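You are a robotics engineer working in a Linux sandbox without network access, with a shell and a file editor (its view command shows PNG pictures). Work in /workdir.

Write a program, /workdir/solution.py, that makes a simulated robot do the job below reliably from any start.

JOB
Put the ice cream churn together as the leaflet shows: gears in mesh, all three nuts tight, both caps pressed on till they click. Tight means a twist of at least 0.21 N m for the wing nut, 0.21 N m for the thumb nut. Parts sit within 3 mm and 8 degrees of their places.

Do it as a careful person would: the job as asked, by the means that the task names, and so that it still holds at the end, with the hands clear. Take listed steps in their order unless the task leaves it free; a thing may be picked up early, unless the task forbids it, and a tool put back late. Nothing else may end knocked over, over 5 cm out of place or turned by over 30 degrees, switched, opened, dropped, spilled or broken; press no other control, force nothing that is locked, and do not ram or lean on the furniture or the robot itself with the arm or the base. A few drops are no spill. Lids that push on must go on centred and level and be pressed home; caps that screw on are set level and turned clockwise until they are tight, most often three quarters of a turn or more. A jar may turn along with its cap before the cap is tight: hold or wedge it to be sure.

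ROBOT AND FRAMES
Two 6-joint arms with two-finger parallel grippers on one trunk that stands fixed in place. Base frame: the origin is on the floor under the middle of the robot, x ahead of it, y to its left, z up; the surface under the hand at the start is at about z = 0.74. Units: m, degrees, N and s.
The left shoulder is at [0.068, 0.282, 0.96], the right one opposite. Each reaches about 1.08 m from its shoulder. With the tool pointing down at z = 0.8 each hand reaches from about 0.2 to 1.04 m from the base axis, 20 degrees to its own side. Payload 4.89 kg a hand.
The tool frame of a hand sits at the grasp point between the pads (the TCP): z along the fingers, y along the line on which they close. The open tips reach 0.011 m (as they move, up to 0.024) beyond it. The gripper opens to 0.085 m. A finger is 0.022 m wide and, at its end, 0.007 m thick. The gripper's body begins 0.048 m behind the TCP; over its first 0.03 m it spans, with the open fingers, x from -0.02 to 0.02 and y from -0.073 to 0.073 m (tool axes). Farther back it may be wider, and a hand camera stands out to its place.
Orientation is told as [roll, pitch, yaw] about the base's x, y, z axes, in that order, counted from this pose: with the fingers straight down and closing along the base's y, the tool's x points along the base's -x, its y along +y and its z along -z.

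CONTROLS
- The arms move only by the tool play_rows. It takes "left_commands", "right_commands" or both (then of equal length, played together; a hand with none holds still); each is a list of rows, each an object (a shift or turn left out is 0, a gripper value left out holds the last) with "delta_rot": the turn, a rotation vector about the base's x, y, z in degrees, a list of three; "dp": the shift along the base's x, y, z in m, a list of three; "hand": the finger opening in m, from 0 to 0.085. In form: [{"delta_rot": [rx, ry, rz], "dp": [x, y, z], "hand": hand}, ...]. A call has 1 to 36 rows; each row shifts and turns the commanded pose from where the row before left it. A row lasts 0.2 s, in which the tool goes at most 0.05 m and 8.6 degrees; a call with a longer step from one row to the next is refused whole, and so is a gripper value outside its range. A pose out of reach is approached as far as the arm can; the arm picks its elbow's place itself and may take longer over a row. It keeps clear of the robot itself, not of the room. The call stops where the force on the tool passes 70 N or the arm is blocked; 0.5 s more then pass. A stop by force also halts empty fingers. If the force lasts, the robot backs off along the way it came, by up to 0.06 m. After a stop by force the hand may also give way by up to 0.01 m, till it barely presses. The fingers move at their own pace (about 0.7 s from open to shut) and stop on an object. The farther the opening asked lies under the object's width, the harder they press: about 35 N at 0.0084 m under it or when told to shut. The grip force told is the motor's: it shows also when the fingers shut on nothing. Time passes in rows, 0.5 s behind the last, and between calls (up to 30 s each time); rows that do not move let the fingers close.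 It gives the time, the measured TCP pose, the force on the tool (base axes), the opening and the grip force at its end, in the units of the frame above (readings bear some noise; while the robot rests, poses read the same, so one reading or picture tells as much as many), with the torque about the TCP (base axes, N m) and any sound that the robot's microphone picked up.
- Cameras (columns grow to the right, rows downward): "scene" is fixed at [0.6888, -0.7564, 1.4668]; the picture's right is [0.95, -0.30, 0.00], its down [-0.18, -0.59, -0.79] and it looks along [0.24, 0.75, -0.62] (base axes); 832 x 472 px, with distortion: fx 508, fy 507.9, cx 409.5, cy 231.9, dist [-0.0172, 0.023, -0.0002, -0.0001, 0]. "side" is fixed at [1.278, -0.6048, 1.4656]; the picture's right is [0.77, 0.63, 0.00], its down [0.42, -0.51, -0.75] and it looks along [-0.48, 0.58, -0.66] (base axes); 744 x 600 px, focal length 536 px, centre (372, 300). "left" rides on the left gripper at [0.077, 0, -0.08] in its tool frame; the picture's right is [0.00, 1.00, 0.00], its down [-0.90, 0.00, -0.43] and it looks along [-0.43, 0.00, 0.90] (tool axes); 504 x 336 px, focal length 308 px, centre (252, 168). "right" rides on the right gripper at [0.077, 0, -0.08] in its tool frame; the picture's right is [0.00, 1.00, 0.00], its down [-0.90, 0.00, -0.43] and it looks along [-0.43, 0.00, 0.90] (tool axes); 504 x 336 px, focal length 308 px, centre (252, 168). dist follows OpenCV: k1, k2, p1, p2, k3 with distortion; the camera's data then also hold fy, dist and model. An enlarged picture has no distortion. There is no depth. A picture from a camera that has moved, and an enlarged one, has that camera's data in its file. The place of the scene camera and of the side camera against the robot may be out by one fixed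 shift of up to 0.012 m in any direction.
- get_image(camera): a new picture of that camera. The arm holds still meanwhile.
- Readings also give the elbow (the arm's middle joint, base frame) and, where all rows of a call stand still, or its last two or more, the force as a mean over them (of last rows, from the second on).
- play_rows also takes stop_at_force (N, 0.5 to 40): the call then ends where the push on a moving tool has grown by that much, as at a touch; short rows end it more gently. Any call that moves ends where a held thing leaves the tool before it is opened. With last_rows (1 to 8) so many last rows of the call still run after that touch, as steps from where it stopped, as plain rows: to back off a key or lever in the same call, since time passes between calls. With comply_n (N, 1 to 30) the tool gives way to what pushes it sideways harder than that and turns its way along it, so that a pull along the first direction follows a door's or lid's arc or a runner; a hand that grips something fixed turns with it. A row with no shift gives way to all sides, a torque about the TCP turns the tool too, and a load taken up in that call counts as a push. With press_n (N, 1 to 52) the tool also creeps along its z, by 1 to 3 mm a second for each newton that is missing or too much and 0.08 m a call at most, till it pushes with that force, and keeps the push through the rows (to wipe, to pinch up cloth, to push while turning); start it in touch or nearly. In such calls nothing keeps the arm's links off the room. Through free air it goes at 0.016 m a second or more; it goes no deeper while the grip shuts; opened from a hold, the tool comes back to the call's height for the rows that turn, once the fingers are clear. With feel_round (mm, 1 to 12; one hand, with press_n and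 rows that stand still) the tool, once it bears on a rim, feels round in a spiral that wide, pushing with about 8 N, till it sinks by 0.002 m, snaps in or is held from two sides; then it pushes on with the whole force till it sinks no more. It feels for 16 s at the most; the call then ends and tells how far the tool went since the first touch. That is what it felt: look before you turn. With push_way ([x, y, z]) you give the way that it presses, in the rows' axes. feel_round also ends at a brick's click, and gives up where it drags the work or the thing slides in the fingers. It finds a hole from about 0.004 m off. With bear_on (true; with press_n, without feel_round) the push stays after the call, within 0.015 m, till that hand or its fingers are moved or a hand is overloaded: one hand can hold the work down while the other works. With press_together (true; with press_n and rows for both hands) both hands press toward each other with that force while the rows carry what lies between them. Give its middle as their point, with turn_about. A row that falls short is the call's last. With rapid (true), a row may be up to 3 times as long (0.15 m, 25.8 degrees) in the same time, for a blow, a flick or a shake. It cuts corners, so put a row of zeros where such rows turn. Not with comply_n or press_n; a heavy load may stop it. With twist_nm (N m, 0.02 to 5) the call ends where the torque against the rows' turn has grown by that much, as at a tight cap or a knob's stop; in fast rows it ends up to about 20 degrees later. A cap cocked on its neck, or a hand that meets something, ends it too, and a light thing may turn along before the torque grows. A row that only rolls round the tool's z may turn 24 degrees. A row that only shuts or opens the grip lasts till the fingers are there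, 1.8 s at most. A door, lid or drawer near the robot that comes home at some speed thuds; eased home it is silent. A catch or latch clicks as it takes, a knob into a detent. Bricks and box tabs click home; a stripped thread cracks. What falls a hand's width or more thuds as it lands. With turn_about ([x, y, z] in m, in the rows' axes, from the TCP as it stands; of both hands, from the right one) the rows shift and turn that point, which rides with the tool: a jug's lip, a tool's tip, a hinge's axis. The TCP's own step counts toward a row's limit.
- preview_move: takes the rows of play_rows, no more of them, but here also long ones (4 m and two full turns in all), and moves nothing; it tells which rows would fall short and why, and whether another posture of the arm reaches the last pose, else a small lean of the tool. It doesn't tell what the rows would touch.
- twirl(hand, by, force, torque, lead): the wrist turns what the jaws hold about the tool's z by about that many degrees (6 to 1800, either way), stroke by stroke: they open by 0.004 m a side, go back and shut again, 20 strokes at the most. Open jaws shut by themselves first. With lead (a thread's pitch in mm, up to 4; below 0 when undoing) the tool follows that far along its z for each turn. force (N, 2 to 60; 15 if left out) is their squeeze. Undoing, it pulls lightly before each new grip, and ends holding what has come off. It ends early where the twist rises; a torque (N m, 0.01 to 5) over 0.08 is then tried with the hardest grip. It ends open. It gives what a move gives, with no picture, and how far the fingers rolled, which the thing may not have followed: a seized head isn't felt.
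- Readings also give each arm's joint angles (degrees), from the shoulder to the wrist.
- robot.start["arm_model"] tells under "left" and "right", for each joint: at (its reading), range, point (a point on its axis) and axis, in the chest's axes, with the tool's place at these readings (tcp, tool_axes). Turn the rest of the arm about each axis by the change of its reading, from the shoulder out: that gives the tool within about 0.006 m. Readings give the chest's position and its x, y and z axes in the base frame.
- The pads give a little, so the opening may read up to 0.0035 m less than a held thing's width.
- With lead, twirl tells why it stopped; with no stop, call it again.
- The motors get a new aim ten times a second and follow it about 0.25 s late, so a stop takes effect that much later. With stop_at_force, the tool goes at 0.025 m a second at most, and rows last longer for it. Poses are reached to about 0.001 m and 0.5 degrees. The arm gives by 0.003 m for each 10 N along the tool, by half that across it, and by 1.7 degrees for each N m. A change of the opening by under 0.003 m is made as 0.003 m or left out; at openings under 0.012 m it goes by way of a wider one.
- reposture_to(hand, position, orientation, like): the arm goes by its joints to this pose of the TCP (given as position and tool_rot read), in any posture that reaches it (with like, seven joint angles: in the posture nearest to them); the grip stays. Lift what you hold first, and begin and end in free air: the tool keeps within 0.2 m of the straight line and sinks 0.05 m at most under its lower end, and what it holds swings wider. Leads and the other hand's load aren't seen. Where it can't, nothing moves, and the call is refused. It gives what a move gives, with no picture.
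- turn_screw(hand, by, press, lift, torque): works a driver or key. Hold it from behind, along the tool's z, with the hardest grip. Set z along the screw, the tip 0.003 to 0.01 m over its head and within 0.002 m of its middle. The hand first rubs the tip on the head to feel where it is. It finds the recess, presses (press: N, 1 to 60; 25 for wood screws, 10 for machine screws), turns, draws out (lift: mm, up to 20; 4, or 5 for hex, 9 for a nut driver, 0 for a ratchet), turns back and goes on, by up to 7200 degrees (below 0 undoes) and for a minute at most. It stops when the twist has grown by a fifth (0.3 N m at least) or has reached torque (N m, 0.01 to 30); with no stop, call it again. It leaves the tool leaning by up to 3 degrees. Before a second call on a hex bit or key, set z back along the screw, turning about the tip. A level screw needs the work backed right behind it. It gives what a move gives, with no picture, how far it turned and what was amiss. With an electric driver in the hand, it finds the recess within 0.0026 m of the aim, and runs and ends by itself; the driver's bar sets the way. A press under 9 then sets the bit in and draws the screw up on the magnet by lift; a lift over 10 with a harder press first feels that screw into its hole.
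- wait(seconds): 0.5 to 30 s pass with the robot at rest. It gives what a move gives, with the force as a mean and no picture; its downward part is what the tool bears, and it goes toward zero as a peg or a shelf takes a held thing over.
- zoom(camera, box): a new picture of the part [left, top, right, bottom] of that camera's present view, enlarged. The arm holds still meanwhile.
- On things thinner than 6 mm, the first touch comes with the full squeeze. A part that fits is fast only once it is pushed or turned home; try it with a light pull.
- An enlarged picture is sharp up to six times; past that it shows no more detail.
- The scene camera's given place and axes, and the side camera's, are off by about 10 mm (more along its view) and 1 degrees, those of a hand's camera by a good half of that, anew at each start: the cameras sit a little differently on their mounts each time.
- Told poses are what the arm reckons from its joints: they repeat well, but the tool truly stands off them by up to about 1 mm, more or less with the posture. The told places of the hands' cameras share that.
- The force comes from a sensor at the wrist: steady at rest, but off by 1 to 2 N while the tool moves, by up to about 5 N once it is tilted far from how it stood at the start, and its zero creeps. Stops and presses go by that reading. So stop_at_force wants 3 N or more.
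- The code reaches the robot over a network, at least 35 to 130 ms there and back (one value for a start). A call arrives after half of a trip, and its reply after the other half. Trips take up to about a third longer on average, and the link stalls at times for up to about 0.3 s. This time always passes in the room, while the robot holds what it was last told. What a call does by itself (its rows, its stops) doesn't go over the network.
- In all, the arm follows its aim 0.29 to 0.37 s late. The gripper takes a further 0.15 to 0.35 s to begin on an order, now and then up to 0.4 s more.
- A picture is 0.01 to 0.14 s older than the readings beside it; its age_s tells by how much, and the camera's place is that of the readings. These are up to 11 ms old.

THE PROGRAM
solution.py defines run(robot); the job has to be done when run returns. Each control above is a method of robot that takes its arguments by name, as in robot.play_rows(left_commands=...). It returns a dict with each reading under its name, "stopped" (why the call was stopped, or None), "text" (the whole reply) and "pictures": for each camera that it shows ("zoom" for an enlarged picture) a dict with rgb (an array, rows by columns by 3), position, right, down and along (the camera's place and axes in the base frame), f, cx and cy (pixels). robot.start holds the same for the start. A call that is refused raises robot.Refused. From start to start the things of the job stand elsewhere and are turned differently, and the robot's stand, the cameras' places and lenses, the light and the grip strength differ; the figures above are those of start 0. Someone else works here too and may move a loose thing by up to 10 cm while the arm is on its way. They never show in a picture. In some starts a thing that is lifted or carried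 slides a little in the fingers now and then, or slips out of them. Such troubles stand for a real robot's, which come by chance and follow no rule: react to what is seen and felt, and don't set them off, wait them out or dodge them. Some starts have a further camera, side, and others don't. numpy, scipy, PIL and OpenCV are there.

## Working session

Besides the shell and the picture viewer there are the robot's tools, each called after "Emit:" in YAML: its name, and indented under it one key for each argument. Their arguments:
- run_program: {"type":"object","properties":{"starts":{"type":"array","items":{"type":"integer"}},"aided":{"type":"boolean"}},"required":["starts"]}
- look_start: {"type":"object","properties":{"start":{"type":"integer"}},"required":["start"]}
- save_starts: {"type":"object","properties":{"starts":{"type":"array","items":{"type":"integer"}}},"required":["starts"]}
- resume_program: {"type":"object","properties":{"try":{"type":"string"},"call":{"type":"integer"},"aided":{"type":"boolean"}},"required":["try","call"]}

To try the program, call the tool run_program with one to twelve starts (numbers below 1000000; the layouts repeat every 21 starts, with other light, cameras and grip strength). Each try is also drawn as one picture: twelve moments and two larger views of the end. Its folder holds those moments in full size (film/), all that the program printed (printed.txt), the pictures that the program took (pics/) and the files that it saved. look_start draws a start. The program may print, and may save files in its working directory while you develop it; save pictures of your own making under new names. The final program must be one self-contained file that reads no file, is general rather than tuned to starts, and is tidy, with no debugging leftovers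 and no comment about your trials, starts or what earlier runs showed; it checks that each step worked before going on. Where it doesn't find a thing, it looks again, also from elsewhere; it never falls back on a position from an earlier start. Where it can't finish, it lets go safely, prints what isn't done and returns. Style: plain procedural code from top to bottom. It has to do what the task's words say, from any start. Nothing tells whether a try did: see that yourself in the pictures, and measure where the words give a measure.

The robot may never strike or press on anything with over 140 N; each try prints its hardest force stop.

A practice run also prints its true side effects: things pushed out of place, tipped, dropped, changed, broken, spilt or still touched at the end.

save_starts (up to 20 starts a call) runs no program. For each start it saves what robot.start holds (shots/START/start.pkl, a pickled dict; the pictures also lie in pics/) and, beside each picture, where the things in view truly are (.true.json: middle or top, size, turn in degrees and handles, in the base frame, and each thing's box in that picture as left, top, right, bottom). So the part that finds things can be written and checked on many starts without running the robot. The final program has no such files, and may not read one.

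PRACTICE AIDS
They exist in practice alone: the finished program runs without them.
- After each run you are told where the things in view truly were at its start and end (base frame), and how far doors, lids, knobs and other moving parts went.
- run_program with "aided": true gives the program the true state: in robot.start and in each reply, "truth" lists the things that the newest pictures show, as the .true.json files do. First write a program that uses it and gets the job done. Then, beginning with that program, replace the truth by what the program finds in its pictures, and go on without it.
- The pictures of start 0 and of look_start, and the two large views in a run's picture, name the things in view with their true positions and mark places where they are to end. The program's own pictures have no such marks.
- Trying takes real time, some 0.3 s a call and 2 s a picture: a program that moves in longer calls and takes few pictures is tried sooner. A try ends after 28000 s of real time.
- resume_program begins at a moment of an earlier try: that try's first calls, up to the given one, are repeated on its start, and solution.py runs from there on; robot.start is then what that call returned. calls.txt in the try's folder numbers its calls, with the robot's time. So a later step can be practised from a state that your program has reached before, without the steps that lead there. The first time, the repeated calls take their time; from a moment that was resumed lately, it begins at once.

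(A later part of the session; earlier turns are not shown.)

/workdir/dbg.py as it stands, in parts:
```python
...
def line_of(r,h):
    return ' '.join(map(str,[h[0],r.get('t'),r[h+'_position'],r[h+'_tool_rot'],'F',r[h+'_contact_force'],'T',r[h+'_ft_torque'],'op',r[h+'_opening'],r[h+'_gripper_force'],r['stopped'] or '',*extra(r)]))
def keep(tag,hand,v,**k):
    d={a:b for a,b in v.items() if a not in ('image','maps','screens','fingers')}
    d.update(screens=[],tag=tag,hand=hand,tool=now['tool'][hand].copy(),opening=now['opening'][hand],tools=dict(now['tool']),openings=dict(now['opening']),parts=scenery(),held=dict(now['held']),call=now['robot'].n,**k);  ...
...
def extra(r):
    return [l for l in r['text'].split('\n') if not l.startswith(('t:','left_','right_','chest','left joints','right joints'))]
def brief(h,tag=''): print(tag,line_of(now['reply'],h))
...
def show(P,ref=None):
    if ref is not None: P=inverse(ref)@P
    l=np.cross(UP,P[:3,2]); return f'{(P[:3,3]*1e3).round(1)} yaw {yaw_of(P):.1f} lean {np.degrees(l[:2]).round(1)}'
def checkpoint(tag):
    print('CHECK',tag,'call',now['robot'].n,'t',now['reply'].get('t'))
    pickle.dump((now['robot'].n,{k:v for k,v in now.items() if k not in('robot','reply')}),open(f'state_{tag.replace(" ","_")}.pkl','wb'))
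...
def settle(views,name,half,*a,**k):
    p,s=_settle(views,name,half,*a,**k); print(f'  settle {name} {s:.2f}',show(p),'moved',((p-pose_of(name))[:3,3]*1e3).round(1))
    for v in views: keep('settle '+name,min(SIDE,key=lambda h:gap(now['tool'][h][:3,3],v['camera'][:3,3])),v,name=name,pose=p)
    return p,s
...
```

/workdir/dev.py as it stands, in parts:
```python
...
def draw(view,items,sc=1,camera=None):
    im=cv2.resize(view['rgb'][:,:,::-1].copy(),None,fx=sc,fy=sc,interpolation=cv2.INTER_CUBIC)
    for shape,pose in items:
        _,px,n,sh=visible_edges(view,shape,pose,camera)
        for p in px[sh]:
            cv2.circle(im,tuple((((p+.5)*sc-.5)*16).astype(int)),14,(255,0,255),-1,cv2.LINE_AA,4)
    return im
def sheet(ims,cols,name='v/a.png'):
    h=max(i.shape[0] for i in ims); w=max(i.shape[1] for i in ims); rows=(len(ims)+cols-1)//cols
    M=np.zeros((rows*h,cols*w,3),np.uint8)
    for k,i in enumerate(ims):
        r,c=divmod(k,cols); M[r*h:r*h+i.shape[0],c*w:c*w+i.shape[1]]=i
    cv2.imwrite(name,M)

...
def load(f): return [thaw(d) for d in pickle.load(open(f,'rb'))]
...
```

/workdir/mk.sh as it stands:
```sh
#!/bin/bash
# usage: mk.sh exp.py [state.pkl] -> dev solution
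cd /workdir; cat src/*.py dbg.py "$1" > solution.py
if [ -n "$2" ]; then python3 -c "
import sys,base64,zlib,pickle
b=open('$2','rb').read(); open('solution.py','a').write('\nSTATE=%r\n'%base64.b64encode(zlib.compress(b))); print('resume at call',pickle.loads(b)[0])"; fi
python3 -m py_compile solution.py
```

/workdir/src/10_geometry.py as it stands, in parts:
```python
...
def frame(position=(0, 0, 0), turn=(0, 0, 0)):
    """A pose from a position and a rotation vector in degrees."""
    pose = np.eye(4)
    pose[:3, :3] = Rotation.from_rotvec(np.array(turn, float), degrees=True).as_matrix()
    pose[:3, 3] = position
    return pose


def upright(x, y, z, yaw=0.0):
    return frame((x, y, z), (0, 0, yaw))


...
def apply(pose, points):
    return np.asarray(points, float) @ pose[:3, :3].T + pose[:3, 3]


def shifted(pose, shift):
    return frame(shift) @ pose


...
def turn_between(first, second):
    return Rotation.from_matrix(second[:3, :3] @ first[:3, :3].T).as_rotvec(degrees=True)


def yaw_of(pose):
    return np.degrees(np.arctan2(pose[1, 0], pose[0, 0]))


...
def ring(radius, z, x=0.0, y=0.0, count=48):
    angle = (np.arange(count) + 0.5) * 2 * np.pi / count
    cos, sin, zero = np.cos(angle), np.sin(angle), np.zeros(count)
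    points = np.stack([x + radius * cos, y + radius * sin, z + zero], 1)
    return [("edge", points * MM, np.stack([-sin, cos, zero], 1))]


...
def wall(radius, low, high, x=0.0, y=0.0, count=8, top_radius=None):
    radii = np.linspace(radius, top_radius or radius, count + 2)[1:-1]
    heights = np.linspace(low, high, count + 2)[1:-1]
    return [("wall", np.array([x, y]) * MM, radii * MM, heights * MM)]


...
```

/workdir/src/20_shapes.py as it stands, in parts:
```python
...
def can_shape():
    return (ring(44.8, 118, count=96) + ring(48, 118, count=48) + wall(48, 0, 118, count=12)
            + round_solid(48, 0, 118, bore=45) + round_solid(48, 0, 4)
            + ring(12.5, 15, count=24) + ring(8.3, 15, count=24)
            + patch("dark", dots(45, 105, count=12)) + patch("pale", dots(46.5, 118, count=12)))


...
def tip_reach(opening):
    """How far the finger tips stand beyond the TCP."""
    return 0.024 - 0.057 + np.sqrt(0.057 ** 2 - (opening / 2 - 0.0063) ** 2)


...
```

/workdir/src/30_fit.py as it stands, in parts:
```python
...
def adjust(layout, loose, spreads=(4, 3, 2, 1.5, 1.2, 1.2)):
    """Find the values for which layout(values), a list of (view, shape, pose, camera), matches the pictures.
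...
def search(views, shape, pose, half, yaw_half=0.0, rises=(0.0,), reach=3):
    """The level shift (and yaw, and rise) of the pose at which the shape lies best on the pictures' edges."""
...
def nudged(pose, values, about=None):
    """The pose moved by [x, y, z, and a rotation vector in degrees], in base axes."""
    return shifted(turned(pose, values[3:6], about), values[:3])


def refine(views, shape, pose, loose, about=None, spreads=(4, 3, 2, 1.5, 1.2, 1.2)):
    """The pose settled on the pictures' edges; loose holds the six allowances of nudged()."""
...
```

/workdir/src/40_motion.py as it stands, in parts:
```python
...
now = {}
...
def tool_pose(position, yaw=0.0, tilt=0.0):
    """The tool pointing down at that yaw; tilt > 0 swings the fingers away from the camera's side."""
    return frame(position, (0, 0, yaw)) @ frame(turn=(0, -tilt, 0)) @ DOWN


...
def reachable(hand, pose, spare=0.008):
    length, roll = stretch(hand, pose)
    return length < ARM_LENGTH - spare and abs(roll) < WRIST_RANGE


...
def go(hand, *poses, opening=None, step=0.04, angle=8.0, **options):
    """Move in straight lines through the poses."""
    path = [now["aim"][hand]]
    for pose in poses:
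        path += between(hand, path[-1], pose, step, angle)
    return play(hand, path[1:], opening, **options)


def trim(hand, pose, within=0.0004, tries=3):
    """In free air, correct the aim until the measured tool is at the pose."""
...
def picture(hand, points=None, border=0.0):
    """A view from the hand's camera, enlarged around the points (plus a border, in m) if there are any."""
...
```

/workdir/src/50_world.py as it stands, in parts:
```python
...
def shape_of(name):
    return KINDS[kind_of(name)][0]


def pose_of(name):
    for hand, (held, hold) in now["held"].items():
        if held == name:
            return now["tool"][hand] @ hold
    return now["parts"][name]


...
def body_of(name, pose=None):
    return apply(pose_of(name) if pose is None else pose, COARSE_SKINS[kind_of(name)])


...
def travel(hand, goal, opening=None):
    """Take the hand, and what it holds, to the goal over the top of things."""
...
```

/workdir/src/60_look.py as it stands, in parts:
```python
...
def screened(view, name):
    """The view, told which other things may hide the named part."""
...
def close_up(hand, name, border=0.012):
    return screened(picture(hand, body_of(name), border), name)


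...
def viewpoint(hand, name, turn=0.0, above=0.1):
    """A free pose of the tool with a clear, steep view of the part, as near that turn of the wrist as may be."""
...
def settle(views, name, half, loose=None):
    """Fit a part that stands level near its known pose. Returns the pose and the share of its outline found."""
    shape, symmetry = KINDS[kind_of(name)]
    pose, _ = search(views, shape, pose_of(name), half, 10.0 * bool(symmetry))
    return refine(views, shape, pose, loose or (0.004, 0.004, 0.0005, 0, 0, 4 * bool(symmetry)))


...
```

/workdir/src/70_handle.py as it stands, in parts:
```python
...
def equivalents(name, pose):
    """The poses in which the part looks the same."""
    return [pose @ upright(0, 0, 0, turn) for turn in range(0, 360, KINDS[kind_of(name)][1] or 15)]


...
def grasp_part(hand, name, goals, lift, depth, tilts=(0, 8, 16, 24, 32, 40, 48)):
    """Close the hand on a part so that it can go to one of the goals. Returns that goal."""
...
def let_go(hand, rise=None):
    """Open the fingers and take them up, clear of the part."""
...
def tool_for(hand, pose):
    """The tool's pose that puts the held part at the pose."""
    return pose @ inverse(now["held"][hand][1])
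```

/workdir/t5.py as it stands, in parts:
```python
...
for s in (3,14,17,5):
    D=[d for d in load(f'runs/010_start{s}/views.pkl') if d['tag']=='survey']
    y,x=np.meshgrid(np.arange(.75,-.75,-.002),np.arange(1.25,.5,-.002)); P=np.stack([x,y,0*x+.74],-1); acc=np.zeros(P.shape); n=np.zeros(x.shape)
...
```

Emit:
run_program:
  starts: [0]

```text
start 0: the program ran to its end; ended at 171 s after 81 calls; force stops 0; side effects: none; picture: runs/011_start0/film.png
truly, at the start (base frame, m): churn tub middle [0.899, 0.031, 0.826], turned -92.0 degrees; cream can middle [0.916, 0.267, 0.799], turned -94.0 degrees; dasher middle [0.944, 0.412, 0.84], turned -102.0 degrees; scraper slat middle [0.891, 0.449, 0.793], turned -102.0 degrees; scraper slat middle [0.881, 0.4, 0.793], turned -102.0 degrees; can lid middle [0.751, 0.243, 0.752], turned -78.0 degrees; gear frame middle [0.72, 0.021, 0.761], turned -92.0 degrees; large gear middle [0.938, -0.15, 0.749], turned -91.0 degrees; small gear middle [0.973, -0.256, 0.768], turned -89.0 degrees; crank arm middle [0.857, -0.249, 0.768], turned -84.0 degrees; crank grip middle [0.92, -0.323, 0.758], turned -104.0 degrees; wing nut middle [0.781, 0.344, 0.75], turned -104.0 degrees; wing nut middle [0.791, 0.452, 0.75], turned -74.0 degrees; shaft cap middle [0.909, -0.272, 0.747], turned -94.0 degrees; thumb nut middle [0.726, -0.157, 0.748], turned -100.0 degrees; grip cap middle [0.799, -0.312, 0.747], turned -125.0 degrees
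truly, at the end (base frame, m): churn tub middle [0.716, 0.013, 0.826], turned -89.0 degrees; cream can middle [0.916, 0.267, 0.799], turned -94.0 degrees; dasher middle [0.944, 0.412, 0.84], turned -102.0 degrees; scraper slat middle [0.891, 0.449, 0.793], turned -102.0 degrees; scraper slat middle [0.881, 0.4, 0.793], turned -102.0 degrees; can lid middle [0.751, 0.243, 0.752], turned -78.0 degrees; gear frame middle [0.76, -0.499, 0.761], turned -180.0 degrees; large gear middle [0.938, -0.15, 0.749], turned -91.0 degrees; small gear middle [0.973, -0.256, 0.768], turned -89.0 degrees; crank arm middle [0.857, -0.249, 0.768], turned -84.0 degrees; crank grip middle [0.92, -0.323, 0.758], turned -104.0 degrees; wing nut middle [0.781, 0.344, 0.75], turned -104.0 degrees; wing nut middle [0.791, 0.452, 0.75], turned -74.0 degrees; shaft cap middle [0.909, -0.272, 0.747], turned -94.0 degrees; thumb nut middle [0.726, -0.157, 0.748], turned -100.0 degrees; grip cap middle [0.799, -0.312, 0.747], turned -125.0 degrees
ll gear [ 973.9 -255.9  739.3] yaw -1.7 lean [0. 0.]
large gear [ 938.2 -150.4  739.3] yaw -0.6 lean [0. 0.]
shaft cap [ 909.7 -272.2  739.3] yaw 0.0 lean [0. 0.]
grip cap [ 798.9 -312.2  739.3] yaw 0.0 lean [0. 0.]
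grip [ 920.3 -323.5  739.3] yaw 0.0 lean [0. 0.]
thumb nut [ 726.7 -156.7  739.3] yaw 0.0 lean [0. 0.]
wing nut 1 [781.6 345.2 739.3] yaw 76.3 lean [0. 0.]
wing nut 2 [791.5 453.  739.3] yaw 105.6 lean [0. 0.]
CHECK found call 49 t 83.6
  settle frame 0.87 [719.7  21.3 739.3] yaw -91.9 lean [0. 0.] moved [0.1 0.3 0. ]
  settle frame 0.85 [719.8  21.3 739.1] yaw -91.9 lean [0. 0.] moved [ 0.1  0.1 -0.2]
grasped r 128.3 [0.7197, 0.0221, 0.7638] [0.1, 0.0, 88.0] F [-0.5, -0.4, -0.2] T [0.04, -0.08, 0.04] op 0.04 35.4 
lifted r 129.2 [0.7199, 0.0219, 0.7836] [0.1, 0.0, 88.0] F [-0.1, -0.3, -3.1] T [0.04, -0.01, 0.02] op 0.04 34.8 
over r 134.7 [0.7608, -0.4994, 0.7798] [0.0, 0.2, -0.1] F [-0.5, 0.1, -2.9] T [-0.01, -0.06, 0.02] op 0.04 35.0 
  #63 play_rows {'stop_at_force': 4} r 136.4 [0.7603, -0.4993, 0.7635] [0.1, 0.2, -0.1] F [-0.5, 0.6, -2.0] T [-0.06, -0.11, 0.04] op 0.04 34.9 stopped in row 1 (right hand): the force on the tool changed by as much as was asked; the commanded pose now lies on the row's line, as far along as the tool got stopped in row 1 (right hand): the force on the tool changed by as much as was asked; the commanded pose now lies on the row's line, as far along as the tool got
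down r 136.4 [0.7603, -0.4993, 0.7635] [0.1, 0.2, -0.1] F [-0.5, 0.6, -2.0] T [-0.06, -0.11, 0.04] op 0.04 34.9 stopped in row 1 (right hand): the force on the tool changed by as much as was asked; the commanded pose now lies on the row's line, as far along as the tool got stopped in row 1 (right hand): the force on the tool changed by as much as was asked; the commanded pose now lies on the row's line, as far along as the tool got
  settle frame 0.74 [ 758.6 -499.6  738.7] yaw -180.0 lean [0.  0.2] moved [-0.9 -0.1 -0.1]
CHECK aside call 66 t 138.8
  settle tub 0.91 [898.8  31.2 739.2] yaw 88.2 lean [0. 0.] moved [-0.4 -0.2 -0.1]
  settle tub 0.91 [899.7  31.1 739.3] yaw 89.3 lean [0. 0.] moved [ 0.8 -0.   0.1]
grasped l 155.4 [0.8099, 0.0328, 0.8699] [1.8, -0.1, -91.1] F [2.4, -2.8, 0.8] T [-0.09, -0.82, -0.3] op 0.0125 34.9 
dragged l 163.3 [0.6294, 0.0111, 0.8692] [2.0, -0.1, -89.7] F [2.0, 0.7, 0.4] T [0.04, -1.06, 0.27] op 0.012 34.8 
  settle tub 0.94 [717.6  13.7 738.7] yaw 90.6 lean [ 0.  -0.2] moved [-2.   2.1 -0.2]
CHECK tub call 81 t 170.5
```

```bash
cd /workdir && ls runs/011_start0 runs/011_start0/film; head -24 runs/011_start0/printed.txt | cut -c1-200
```

```text
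runs/011_start0:
calls.txt
film
film.png
pics
printed.txt
solution.py
state_aside.pkl
state_found.pkl
state_tub.pkl
views.pkl

runs/011_start0/film:
00_0s.png
01_10s.png
02_21s.png
03_28s.png
04_43s.png
05_57s.png
06_70s.png
07_84s.png
08_124s.png
09_135s.png
10_151s.png
11_171s.png
[723.5  18.2 740. ] yaw -90.5 lean [0. 0.]
left [-2.8 -0.4 18. ] yaw 0.6 lean [-0.1 -0.5] [720.5  21.6 739.4] yaw -91.8 lean [0. 0.]
right [ 0.9 -5.2 12.4] yaw 0.3 lean [0.4 0.1] [719.6  20.9 739.2] yaw -91.8 lean [0. 0.]
tub [899.2  31.4 739.3] yaw 87.8 lean [0. 0.]
stand [915.2 419.1 739.3] yaw -101.9 lean [0. 0.]
lid [751.4 244.  739.3] yaw 0.0 lean [0. 0.]
can [916.3 267.7 739.3] yaw 0.0 lean [0. 0.]
crank [ 853.7 -219.   739.3] yaw -83.5 lean [0. 0.]
small gear [ 973.9 -255.9  739.3] yaw -1.7 lean [0. 0.]
large gear [ 938.2 -150.4  739.3] yaw -0.6 lean [0. 0.]
shaft cap [ 909.7 -272.2  739.3] yaw 0.0 lean [0. 0.]
grip cap [ 798.9 -312.2  739.3] yaw 0.0 lean [0. 0.]
grip [ 920.3 -323.5  739.3] yaw 0.0 lean [0. 0.]
thumb nut [ 726.7 -156.7  739.3] yaw 0.0 lean [0. 0.]
wing nut 1 [781.6 345.2 739.3] yaw 76.3 lean [0. 0.]
wing nut 2 [791.5 453.  739.3] yaw 105.6 lean [0. 0.]
CHECK found call 49 t 83.6
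  settle frame 0.87 [719.7  21.3 739.3] yaw -91.9 lean [0. 0.] moved [0.1 0.3 0. ]
  settle frame 0.85 [719.8  21.3 739.1] yaw -91.9 lean [0. 0.] moved [ 0.1  0.1 -0.2]
grasped r 128.3 [0.7197, 0.0221, 0.7638] [0.1, 0.0, 88.0] F [-0.5, -0.4, -0.2] T [0.04, -0.08, 0.04] op 0.04 35.4 
lifted r 129.2 [0.7199, 0.0219, 0.7836] [0.1, 0.0, 88.0] F [-0.1, -0.3, -3.1] T [0.04, -0.01, 0.02] op 0.04 34.8 
over r 134.7 [0.7608, -0.4994, 0.7798] [0.0, 0.2, -0.1] F [-0.5, 0.1, -2.9] T [-0.01, -0.06, 0.02] op 0.04 35.0 
  #63 play_rows {'stop_at_force': 4} r 136.4 [0.7603, -0.4993, 0.7635] [0.1, 0.2, -0.1] F [-0.5, 0.6, -2.0] T [-0.06, -0.11, 0.04] op 0.04 34.9 stopped in row 1 (right hand): the force on the tool cha
down r 136.4 [0.7603, -0.4993, 0.7635] [0.1, 0.2, -0.1] F [-0.5, 0.6, -2.0] T [-0.06, -0.11, 0.04] op 0.04 34.9 stopped in row 1 (right hand): the force on the tool changed by as much as was asked; th
```

View /workdir/runs/011_start0/film.png

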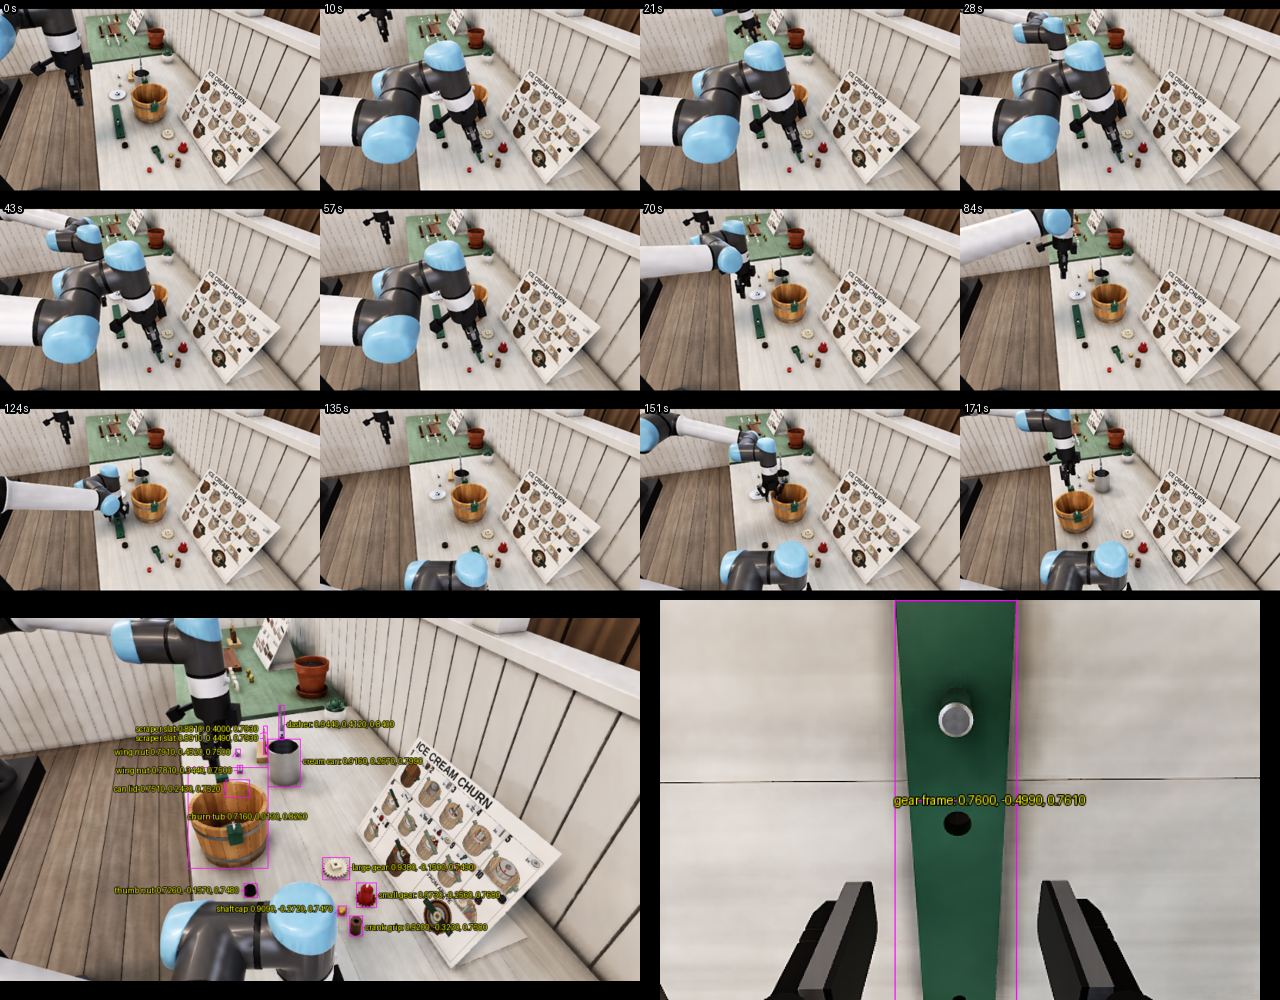

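```bash
cd /workdir && python3 - <<'E'
p='/workdir/src/60_look.py'; s=open(p).read()
s=s.replace('''    pose, _ = search(views, shape, pose_of(name), half, 10.0 * bool(symmetry))
    return refine(views, shape, pose, loose or (0.004, 0.004, 0.0005, 0, 0, 4 * bool(symmetry)))
''','''    pose, _ = search(views, shape, pose_of(name), half, 10.0 * bool(symmetry))
    return refine(views, shape, pose, loose or (0.004, 0.004, 0.001, 0, 0, 4 * bool(symmetry)))
''')
s+='''

def examine(hand, name, turns=(-90, 0, 90), above=0.05, loose=None):
    """Measure a part closely from several sides. Returns the share of its outline that was found."""
    views = []
    for turn in turns:
        travel(hand, viewpoint(hand, name, turn, above), 0.085)
        views.append(close_up(hand, name))
    now["parts"][name], support = settle(views, name, 0.006, loose)
    return support
'''
open(p,'w').write(s)
p='/workdir/src/70_handle.py'; s=open(p).read()
s+='''

def regard(hand):
    """Measure how the held part sits in the fingers. Returns the share of its outline that was found."""
    name, hold = now["held"][hand]
    view, tool, shape = close_up(hand, name, 0.006), now["tool"][hand], shape_of(name)
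    pads = (0, 0, tip_reach(now["opening"][hand]) - 0.008)

    def layout(values):
        return [(view, shape, tool @ nudged(hold, values, pads), view["camera"])]

    values, support = adjust(layout, (0.0015, 0.001, 0.0005, 0.4, 1.0, 0.5), (8, 6, 4, 3, 2, 1.5, 1.2))
    now["held"][hand] = (name, nudged(hold, values, pads))
    print('  regard',name,f'{support:.2f}',(values[:3]*1e3).round(2),values[3:].round(2)); keep('regard',hand,view,name=name,pose=pose_of(name))
    return support
'''
open(p,'w').write(s)
p='/workdir/dbg.py'; s=open(p).read()
s=s.replace("r['stopped'] or '',*extra(r)]))","(r['stopped'] or '')[:75],*[l for l in extra(r) if l!=r['stopped']]]))")
open(p,'w').write(s)
E
cat > exp.py <<'E'
def main():
    h='left'
    now['parts']['tub']=upright(*now['parts']['tub'][:2,3],now['table'][h],yaw_of(now['parts']['tub'])-180)
    examine(h,'tub'); tub=now['parts']['tub']
    goal=grasp_part(h,'can',equivalents('can',tub@frame((0,0,.012))),.03,.13); brief(h,'grasped')
    go(h,shifted(now['aim'][h],(0,0,.02))); brief(h,'lifted'); regard(h)
    travel(h,tool_for(h,shifted(goal,(0,0,.135)))); regard(h)
    go(h,tool_for(h,shifted(goal,(0,0,.016)))); regard(h); keep('wide',h,picture(h))
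    trim(h,tool_for(h,shifted(goal,(0,0,.016)))); brief(h,'over')
    go(h,tool_for(h,shifted(goal,(0,0,-.008))),stop_at_force=4); brief(h,'down'); print(show(pose_of('can'),tub))
    let_go(h); examine(h,'can'); print(show(pose_of('can'),tub))
    checkpoint('can'); can=pose_of('can')
    goal=grasp_part(h,'dasher',equivalents('dasher',upright(*can[:2,3],can[2,3]+.005,yaw_of(tub))),.03,.125); brief(h,'grasped')
    go(h,shifted(now['aim'][h],(0,0,.03)),step=.01); brief(h,'lifted'); regard(h)
    travel(h,tool_for(h,shifted(goal,(0,0,.135)))); regard(h); keep('wide',h,picture(h))
    checkpoint('dasher held')
    r='right'
    for yaw in (60,):
        P=tool_pose((0.70,-0.16,0.93),90,60)
        if reachable(r,P):
            go(r,shifted(P,(0,-.1,.1)),P); keep('side',r,picture(r)); keep('side',r,picture(r,apply(pose_of('dasher'),[[0,0,0],[0,0,.03]]),.03))
E
./mk.sh exp.py runs/011_start0/state_tub.pkl
cat > see.py <<'E'
# see.py run [tagprefix] [cols] [scale] [index slice]
from dev import *
run=sorted(glob.glob(f'runs/{sys.argv[1]}*'))[-1]; D=load(run+'/views.pkl'); pre=tuple(sys.argv[2].split(',')) if len(sys.argv)>2 else ('',)
D=[d for d in D if d['tag'].startswith(pre)]
if len(sys.argv)>5: D=eval('D['+sys.argv[5]+']') if ':' in sys.argv[5] else [D[int(i)] for i in sys.argv[5].split(',')]
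ims=[]; sc=float(sys.argv[4]) if len(sys.argv)>4 else 1
for d in D:
    it=[(shape_of(d['name']),d['pose'])] if 'pose' in d else []
    if it: d['screens']=[(shape_of(n),p) for n,p in d['parts'].items() if n!=d['name']]
    im=draw(d,it,sc); cv2.putText(im,f"{d['call']} {d['tag']}",(3,12),0,.45,(0,255,255)); ims.append(im)
sheet(ims,int(sys.argv[3]) if len(sys.argv)>3 else 3)
E
```

```text
resume at call 81
```

Emit:
resume_program:
  try: "011_start0"
  call: 81

```text
start 0: the program ran to its end; ended at 249 s after 53 calls; force stops 0; side effects: churn dasher is still touched; picture: runs/012_start0/film.png
truly, at the start (base frame, m): churn tub middle [0.899, 0.031, 0.826], turned -92.0 degrees; cream can middle [0.916, 0.267, 0.799], turned -94.0 degrees; dasher middle [0.944, 0.412, 0.84], turned -102.0 degrees; scraper slat middle [0.891, 0.449, 0.793], turned -102.0 degrees; scraper slat middle [0.881, 0.4, 0.793], turned -102.0 degrees; can lid middle [0.751, 0.243, 0.752], turned -78.0 degrees; gear frame middle [0.72, 0.021, 0.761], turned -92.0 degrees; large gear middle [0.938, -0.15, 0.749], turned -91.0 degrees; small gear middle [0.973, -0.256, 0.768], turned -89.0 degrees; crank arm middle [0.857, -0.249, 0.768], turned -84.0 degrees; crank grip middle [0.92, -0.323, 0.758], turned -104.0 degrees; wing nut middle [0.781, 0.344, 0.75], turned -104.0 degrees; wing nut middle [0.791, 0.452, 0.75], turned -74.0 degrees; shaft cap middle [0.909, -0.272, 0.747], turned -94.0 degrees; thumb nut middle [0.726, -0.157, 0.748], turned -100.0 degrees; grip cap middle [0.799, -0.312, 0.747], turned -125.0 degrees
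truly, at the end (base frame, m): churn tub middle [0.716, 0.013, 0.826], turned -89.0 degrees; cream can middle [0.716, 0.014, 0.811], turned -123.0 degrees; dasher middle [0.716, 0.014, 0.978], turned -89.0 degrees; scraper slat middle [0.891, 0.449, 0.793], turned -102.0 degrees; scraper slat middle [0.881, 0.4, 0.793], turned -102.0 degrees; can lid middle [0.751, 0.243, 0.752], turned -78.0 degrees; gear frame middle [0.76, -0.499, 0.761], turned -180.0 degrees; large gear middle [0.938, -0.15, 0.749], turned -91.0 degrees; small gear middle [0.973, -0.256, 0.768], turned -89.0 degrees; crank arm middle [0.857, -0.249, 0.768], turned -84.0 degrees; crank grip middle [0.92, -0.323, 0.758], turned -104.0 degrees; wing nut middle [0.781, 0.344, 0.75], turned -104.0 degrees; wing nut middle [0.791, 0.452, 0.75], turned -74.0 degrees; shaft cap middle [0.909, -0.272, 0.747], turned -94.0 degrees; thumb nut middle [0.726, -0.157, 0.748], turned -100.0 degrees; grip cap middle [0.799, -0.312, 0.747], turned -125.0 degrees
  settle tub 0.88 [716.8  13.9 739. ] yaw -89.4 lean [0. 0.] moved [-0.9  0.2 -0.4]
  settle can 0.95 [916.7 268.2 739.1] yaw 0.0 lean [0. 0.] moved [ 0.4  0.5 -0.2]
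  settle can 0.94 [916.3 267.4 739.4] yaw 0.0 lean [0. 0.] moved [-0.4 -0.8  0.3]
grasped l 196.0 [0.9158, 0.2203, 0.8619] [0.1, 0.4, -0.2] F [-0.6, -0.4, -0.2] T [0.04, 0.01, 0.02] op 0.0052 32.6 
lifted l 196.9 [0.9157, 0.2205, 0.8817] [-0.1, 0.4, -0.2] F [0.3, -0.5, -2.5] T [-0.02, 0.04, -0.01] op 0.0052 32.7 
  regard can 0.86 [ 0.66 -1.66 -0.  ] [ 0.06  0.07 -0.06]
  regard can 0.94 [-0.05 -0.11 -0.11] [ 0.07 -0.02  0.01]
  regard can 0.97 [ 0.17 -0.03 -0.06] [ 0.    0.02 -0.01]
over l 205.7 [0.6951, -0.025, 0.8895] [-0.1, 0.2, -29.5] F [0.8, -0.4, -2.0] T [-0.01, 0.15, -0.01] op 0.0052 33.3 
  #108 play_rows {'stop_at_force': 4} l 207.3 [0.6947, -0.0249, 0.8741] [0.0, 0.2, -29.5] F [-0.1, -0.6, -1.6] T [0.03, 0.01, -0.02] op 0.0052 33.5 stopped in row 1 (left hand): the force on the tool changed by as much as w
down l 207.3 [0.6947, -0.0249, 0.8741] [0.0, 0.2, -29.5] F [-0.1, -0.6, -1.6] T [0.03, 0.01, -0.02] op 0.0052 33.5 stopped in row 1 (left hand): the force on the tool changed by as much as w
[-0.4 -0.1 12.6] yaw 60.2 lean [ 0.  -0.3]
  settle can 0.97 [716.3  13.7 751.6] yaw -29.2 lean [-0.3 -0. ] moved [-0.3 -0.5  0.1]
[ 0.2 -0.5 12.7] yaw 60.2 lean [ 0.  -0.3]
CHECK can call 116 t 221.1
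  settle dasher 0.96 [944.4 412.6 754.5] yaw -101.9 lean [0. 0.] moved [ 0.9 -0.6  0.2]
  settle dasher 0.96 [944.4 413.  754.3] yaw -101.9 lean [0. 0.] moved [-0.   0.5 -0.2]
grasped l 237.0 [0.9451, 0.4131, 0.89] [-0.1, 0.4, -12.0] F [0.4, -0.3, -0.2] T [0.04, 0.06, -0.02] op 0.0099 34.7 
lifted l 238.6 [0.945, 0.4131, 0.9198] [-0.1, 0.4, -12.0] F [0.7, -0.2, -1.1] T [0.03, 0.1, -0.02] op 0.0099 34.6 
  regard dasher 0.95 [-0.31 -0.03  0.11] [ 0.1   0.07 -0.01]
  regard dasher 0.97 [-0.02  0.17 -0.01] [-0.05  0.07  0.03]
CHECK dasher held call 131 t 243.3
```

```bash
cd /workdir && python3 see.py 012 regard,wide,side 3 1
```

```text
(no output)
```

View /workdir/v/a.png

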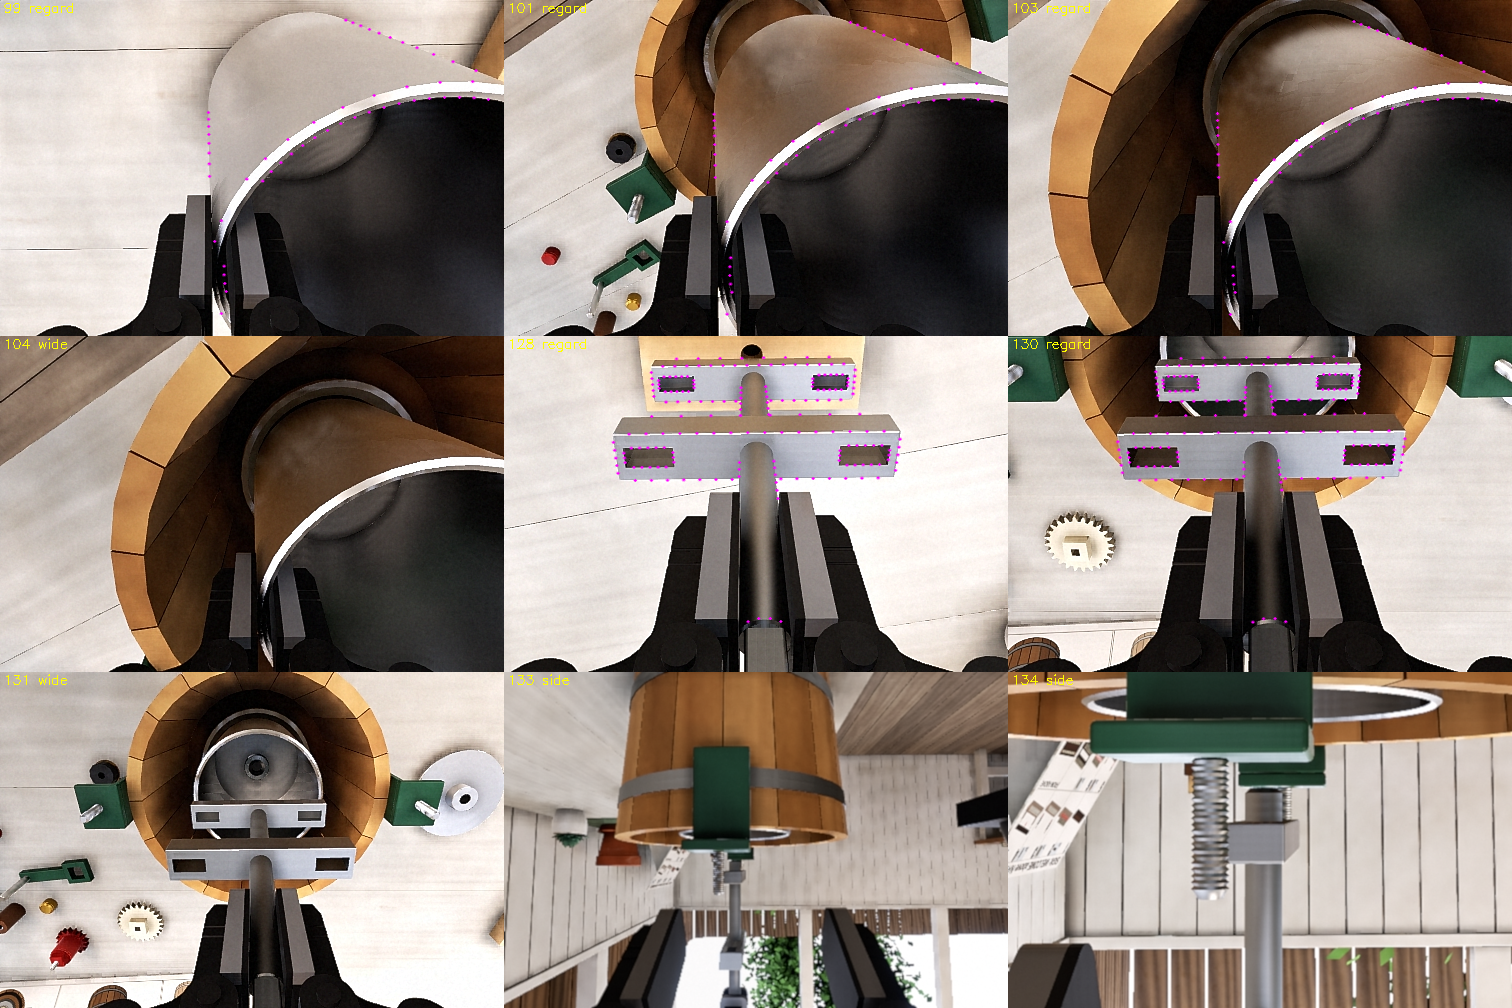

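```bash
cd /workdir && python3 - <<'E'
p='/workdir/src/20_shapes.py'; s=open(p).read()
s=s.replace("ring(48, 118, count=48) + wall(48, 0, 118, count=12)","ring(48, 118) + ring(48, 0) + wall(48, 0, 118, count=12)")
open(p,'w').write(s)
p='/workdir/src/60_look.py'; s=open(p).read()
s=s.replace('''    return screened(picture(hand, body_of(name), border), name)''','''    return screened(picture(hand, body_of(name), border), name)''')
open(p,'w').write(s)
E
cat > exp.py <<'E'
def insert(h,goal,depth,over=.004,force=4):
    n=now['held'][h][0]
    travel(h,tool_for(h,shifted(goal,(0,0,depth+over)))); regard(h)
    trim(h,tool_for(h,shifted(goal,(0,0,depth+over)))); keep('wide',h,picture(h))
    go(h,tool_for(h,shifted(goal,(0,0,-.02))),stop_at_force=force); print('left',n,show(pose_of(n),goal))
def main():
    h='left'; can=pose_of('can'); tub=pose_of('tub'); can=upright(*can[:3,3],yaw_of(tub))
    goal=min(equivalents('dasher',can@frame((0,0,.005))),key=lambda g:np.linalg.norm(turn_between(g,pose_of('dasher'))))
    insert(h,goal,.02); let_go(h)
    examine(h,'dasher',loose=(.001,.001,.001,3,3,3)); print(show(pose_of('dasher'),tub))
    checkpoint('dasher')
    D=pose_of('dasher')
    goal=D@frame((.032,0,.03))
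    goal=grasp_part(h,'slat 1',equivalents('slat 1',goal),.03,.055); brief(h,'grasped')
    go(h,shifted(now['aim'][h],(0,0,.03)),step=.01); brief(h,'lifted'); regard(h)
    checkpoint('slat held')
    travel(h,tool_for(h,goal@frame((0,0,.055)))); regard(h)
    trim(h,tool_for(h,goal@frame((0,0,.055)))); keep('wide',h,picture(h)); keep('wide',h,picture(h,apply(D,[[.032,0,.08]]),.02))
    go(h,tool_for(h,goal@frame((0,0,-.035))),stop_at_force=4);print('left',show(pose_of('slat 1'),D))
    keep('wide',h,picture(h))
E
./mk.sh exp.py runs/012_start0/state_dasher_held.pkl
```

```text
resume at call 131
```

Emit:
resume_program:
  try: "012_start0"
  call: 131

```text
start 0: the program ran to its end; ended at 297 s after 36 calls; force stops 0; side effects: churn slat2 is still touched; picture: runs/013_start0/film.png
truly, at the start (base frame, m): churn tub middle [0.899, 0.031, 0.826], turned -92.0 degrees; cream can middle [0.916, 0.267, 0.799], turned -94.0 degrees; dasher middle [0.944, 0.412, 0.84], turned -102.0 degrees; scraper slat middle [0.891, 0.449, 0.793], turned -102.0 degrees; scraper slat middle [0.881, 0.4, 0.793], turned -102.0 degrees; can lid middle [0.751, 0.243, 0.752], turned -78.0 degrees; gear frame middle [0.72, 0.021, 0.761], turned -92.0 degrees; large gear middle [0.938, -0.15, 0.749], turned -91.0 degrees; small gear middle [0.973, -0.256, 0.768], turned -89.0 degrees; crank arm middle [0.857, -0.249, 0.768], turned -84.0 degrees; crank grip middle [0.92, -0.323, 0.758], turned -104.0 degrees; wing nut middle [0.781, 0.344, 0.75], turned -104.0 degrees; wing nut middle [0.791, 0.452, 0.75], turned -74.0 degrees; shaft cap middle [0.909, -0.272, 0.747], turned -94.0 degrees; thumb nut middle [0.726, -0.157, 0.748], turned -100.0 degrees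; grip cap middle [0.799, -0.312, 0.747], turned -125.0 degrees
truly, at the end (base frame, m): churn tub middle [0.716, 0.013, 0.826], turned -89.0 degrees; cream can middle [0.715, 0.013, 0.811], turned -123.0 degrees; dasher middle [0.715, 0.013, 0.843], turned -89.0 degrees; scraper slat middle [0.891, 0.449, 0.793], turned -102.0 degrees; scraper slat middle [0.715, -0.019, 0.815], turned 91.0 degrees; can lid middle [0.751, 0.243, 0.752], turned -78.0 degrees; gear frame middle [0.76, -0.499, 0.761], turned -180.0 degrees; large gear middle [0.938, -0.15, 0.749], turned -91.0 degrees; small gear middle [0.973, -0.256, 0.768], turned -89.0 degrees; crank arm middle [0.857, -0.249, 0.768], turned -84.0 degrees; crank grip middle [0.92, -0.323, 0.758], turned -104.0 degrees; wing nut middle [0.781, 0.344, 0.75], turned -104.0 degrees; wing nut middle [0.791, 0.452, 0.75], turned -74.0 degrees; shaft cap middle [0.909, -0.272, 0.747], turned -94.0 degrees; thumb nut middle [0.726, -0.157, 0.748], turned -100.0 degrees; grip cap middle [0.799, -0.312, 0.747], turned -125.0 degrees
  regard dasher 0.97 [-0.08  0.06  0.02] [ 0.01 -0.   -0.04]
  #138 play_rows {'stop_at_force': 4} l 250.4 [0.716, 0.0136, 0.8919] [0.0, 0.5, 0.6] F [0.8, -0.2, 0.2] T [0.06, 0.05, -0.02] op 0.0099 34.9 stopped in row 2 (left hand): the force on the tool changed by as much as w
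left dasher [ 0.  -1.1 -0.6] yaw 0.1 lean [-0.2  0. ]
  settle dasher 0.96 [715.2  13.4 756.6] yaw -89.3 lean [-0.  0.] moved [-0.  -0.3  0.6]
[ 0.5 -1.6 17.6] yaw 0.1 lean [-0. -0.]
CHECK dasher call 146 t 265.9
  settle slat 1 0.63 [880.4 401.2 747.2] yaw -102.2 lean [0. 0.] moved [-1.3  0.6 -0.1]
  settle slat 1 0.71 [880.6 400.4 747.4] yaw -102.4 lean [0. 0.] moved [ 0.3 -0.9  0.2]
grasped l 281.3 [0.8796, 0.3977, 0.8454] [-0.3, 0.1, 78.0] F [0.0, -0.4, 0.0] T [0.06, 0.0, -0.01] op 0.006 33.3 
lifted l 282.8 [0.8794, 0.3977, 0.8752] [-0.3, 0.1, 78.0] F [-0.1, -0.8, -0.6] T [0.09, -0.01, -0.03] op 0.006 33.2 
  regard slat 1 0.80 [ 0.08 -0.03 -0.02] [ 0.07 -0.02  0.04]
CHECK slat held call 158 t 282.8
  regard slat 1 0.86 [-0.33  0.01 -0.07] [ 0.04 -0.06  0.01]
  #166 play_rows {'stop_at_force': 4} l 296.9 [0.7157, -0.0159, 0.8672] [0.0, 0.2, -88.6] F [0.2, -0.6, 0.5] T [0.06, 0.01, -0.03] op 0.006 33.4 stopped in row 3 (left hand): the force on the tool changed by as much as w
left [32.3  0.1 12.6] yaw -179.7 lean [0.2 0. ]
```

```bash
cd /workdir && cat > exp.py <<'E'
def insert(h,goal,depth,over=.004,force=4,past=.004):
    n=now['held'][h][0]
    travel(h,tool_for(h,shifted(goal,(0,0,depth+over)))); regard(h)
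    trim(h,tool_for(h,shifted(goal,(0,0,depth+over)))); keep('wide',h,picture(h))
    go(h,tool_for(h,shifted(goal,(0,0,-past))),stop_at_force=force); print('left',n,show(pose_of(n),goal))
def take(h,n,goal,lift,depth):
    goal=grasp_part(h,n,equivalents(n,goal),lift,depth); brief(h,'grasped')
    go(h,shifted(now['aim'][h],(0,0,lift)),step=.01); brief(h,'lifted'); regard(h); return goal
def main():
    h='left'; tub=pose_of('tub'); D=pose_of('dasher')
    goal=min(equivalents('slat 1',D@frame((.032,0,.0125))),key=lambda g:np.linalg.norm(turn_between(g,pose_of('slat 1'))))
    insert(h,goal,.067); let_go(h)
    examine(h,'dasher',loose=(.001,.001,.001,3,3,3)); D=pose_of('dasher'); print(show(D,tub))
    goal=take(h,'slat 2',D@frame((-.032,0,.0125)),.03,.07); insert(h,goal,.067); let_go(h)
    examine(h,'dasher',loose=(.001,.001,.001,3,3,3)); D=pose_of('dasher'); print(show(D,tub))
    checkpoint('slats')
    goal=take(h,'lid',D@frame((0,0,.107)),.02,.07); insert(h,goal,.064,past=.008); print(show(pose_of('lid'),tub)); let_go(h)
    examine(h,'lid'); print(show(pose_of('lid'),tub))
    checkpoint('lid')
    h='right'
    examine(h,'tub'); tub=pose_of('tub')
    goal=take(h,'frame',tub@frame((0,0,.150)),.02,.04); insert(h,goal,.038); print(show(pose_of('frame'),tub)); 
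    checkpoint('frame down')
    let_go(h); examine(h,'frame'); print(show(pose_of('frame'),tub))
    checkpoint('frame')
E
./mk.sh exp.py runs/013_start0/state_slat_held.pkl
```

```text
resume at call 158
```

Emit:
resume_program:
  try: "013_start0"
  call: 158

```text
start 0: the program ran to its end; ended at 450 s after 98 calls; force stops 0; side effects: none; picture: runs/014_start0/film.png
truly, at the start (base frame, m): churn tub middle [0.899, 0.031, 0.826], turned -92.0 degrees; cream can middle [0.916, 0.267, 0.799], turned -94.0 degrees; dasher middle [0.944, 0.412, 0.84], turned -102.0 degrees; scraper slat middle [0.891, 0.449, 0.793], turned -102.0 degrees; scraper slat middle [0.881, 0.4, 0.793], turned -102.0 degrees; can lid middle [0.751, 0.243, 0.752], turned -78.0 degrees; gear frame middle [0.72, 0.021, 0.761], turned -92.0 degrees; large gear middle [0.938, -0.15, 0.749], turned -91.0 degrees; small gear middle [0.973, -0.256, 0.768], turned -89.0 degrees; crank arm middle [0.857, -0.249, 0.768], turned -84.0 degrees; crank grip middle [0.92, -0.323, 0.758], turned -104.0 degrees; wing nut middle [0.781, 0.344, 0.75], turned -104.0 degrees; wing nut middle [0.791, 0.452, 0.75], turned -74.0 degrees; shaft cap middle [0.909, -0.272, 0.747], turned -94.0 degrees; thumb nut middle [0.726, -0.157, 0.748], turned -100.0 degrees; grip cap middle [0.799, -0.312, 0.747], turned -125.0 degrees
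truly, at the end (base frame, m): churn tub middle [0.716, 0.013, 0.826], turned -89.0 degrees; cream can middle [0.715, 0.013, 0.811], turned -123.0 degrees; dasher middle [0.715, 0.013, 0.842], turned -92.0 degrees; scraper slat middle [0.715, 0.045, 0.815], turned 88.0 degrees; scraper slat middle [0.714, -0.019, 0.815], turned -91.0 degrees; can lid middle [0.715, 0.013, 0.877], turned -154.0 degrees; gear frame middle [0.716, 0.013, 0.911], turned -89.0 degrees; large gear middle [0.938, -0.15, 0.749], turned -91.0 degrees; small gear middle [0.973, -0.256, 0.768], turned -89.0 degrees; crank arm middle [0.857, -0.249, 0.768], turned -84.0 degrees; crank grip middle [0.92, -0.323, 0.758], turned -104.0 degrees; wing nut middle [0.781, 0.344, 0.75], turned -104.0 degrees; wing nut middle [0.791, 0.452, 0.75], turned -74.0 degrees; shaft cap middle [0.909, -0.272, 0.747], turned -94.0 degrees; thumb nut middle [0.726, -0.157, 0.748], turned -100.0 degrees; grip cap middle [0.799, -0.312, 0.747], turned -125.0 degrees
 0.0424, 0.867] [-0.2, -0.6, -91.2] F [0.0, -0.4, 0.0] T [0.06, -0.02, -0.02] op 0.006 33.5 stopped in row 2 (left hand): the force on the tool changed by as much as w
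left slat 2 [0.1 0.2 0.4] yaw 0.2 lean [0.1 0.2]
  settle dasher 0.86 [715.5  13.2 756.8] yaw -91.3 lean [-0.1 -0.1] moved [ 0.2 -0.   0.1]
[ 0.8 -1.2 17.8] yaw -1.9 lean [ 0.1 -0.1]
CHECK slats call 197 t 351.4
  settle lid 0.95 [751.8 244.2 739.3] yaw 0.0 lean [0. 0.] moved [0.4 0.2 0. ]
  settle lid 0.92 [752.  244.2 739.2] yaw 0.0 lean [0. 0.] moved [ 0.3 -0.  -0.1]
grasped l 364.7 [0.7516, 0.2442, 0.7741] [-0.1, -0.2, -0.2] F [-0.3, -0.9, 2.6] T [0.02, 0.07, -0.06] op 0.0281 34.6 
lifted l 366.0 [0.7515, 0.2442, 0.7938] [-0.2, -0.2, -0.2] F [0.2, -0.3, -1.1] T [0.04, 0.05, -0.03] op 0.0281 34.5 
  regard lid 0.73 [-0.21  0.09 -0.05] [ 0.15 -0.09 -0.  ]
  regard lid 0.78 [ 0.43 -0.46 -0.22] [-0.02 -0.13  0.  ]
  #216 play_rows {'stop_at_force': 4} l 377.1 [0.716, 0.0137, 0.8992] [0.0, -0.3, -76.4] F [0.3, 0.0, -4.3] T [0.02, -0.07, -0.01] op 0.0281 34.6 stopped in row 2 (left hand): the force on the tool changed by as much as w
left lid [0.1 0.4 0.8] yaw 0.1 lean [-0.1 -0.2]
[  0.6  -1.1 125.6] yaw 13.2 lean [ 0.  -0.3]
  settle lid 0.90 [715.7  13.5 865.1] yaw -76.2 lean [-0.3 -0. ] moved [0.1 0.2 0.5]
[  0.5  -1.  126.1] yaw 13.2 lean [ 0.  -0.3]
CHECK lid call 224 t 389.4
  settle tub 0.82 [716.   13.2 738.9] yaw -89.5 lean [0. 0.] moved [-0.8 -0.7 -0.1]
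  settle frame 0.84 [ 759.2 -499.2  739.3] yaw -179.9 lean [0.  0.2] moved [0.6 0.4 0.5]
  settle frame 0.74 [ 758.3 -499.3  739.1] yaw 180.0 lean [0.  0.2] moved [-0.9 -0.1 -0.2]
grasped r 423.0 [0.7585, -0.4992, 0.7635] [0.2, 0.0, -0.1] F [-0.8, 0.7, -0.4] T [-0.08, -0.33, 0.07] op 0.04 34.7 
lifted r 424.3 [0.7586, -0.4992, 0.7832] [0.3, 0.1, -0.1] F [-0.8, 0.3, -3.4] T [-0.05, -0.14, 0.02] op 0.04 34.6 
  regard frame 0.70 [-0.63 -0.04 -0.36] [-0.12 -0.96  0.06]
  regard frame 0.82 [-0.13  0.38 -0.19] [ 0.07 -0.46  0.01]
  #248 play_rows {'stop_at_force': 4} r 435.6 [0.7173, 0.0124, 0.9237] [0.1, 1.4, 90.5] F [-0.9, 0.4, -1.9] T [-0.05, -0.12, 0.04] op 0.04 34.7 stopped in row 2 (right hand): the force on the tool changed by as much as 
left frame [ 0.5  1.1 10.9] yaw -0.0 lean [ 0.  -0.2]
[  0.5   1.1 160.9] yaw -0.0 lean [ 0.  -0.2]
CHECK frame down call 248 t 435.6
  settle frame 0.35 [710.5  14.  899.9] yaw -89.5 lean [-0.2 -0. ] moved [-6.6  1.3  0.1]
[ -0.9  -5.4 161. ] yaw -0.0 lean [ 0.  -0.2]
CHECK frame call 256 t 450.2
```

```bash
cd /workdir && python3 see.py 014 "settle frame,regard,settle lid" 3 1 '7:'
```

```text
(no output)
```

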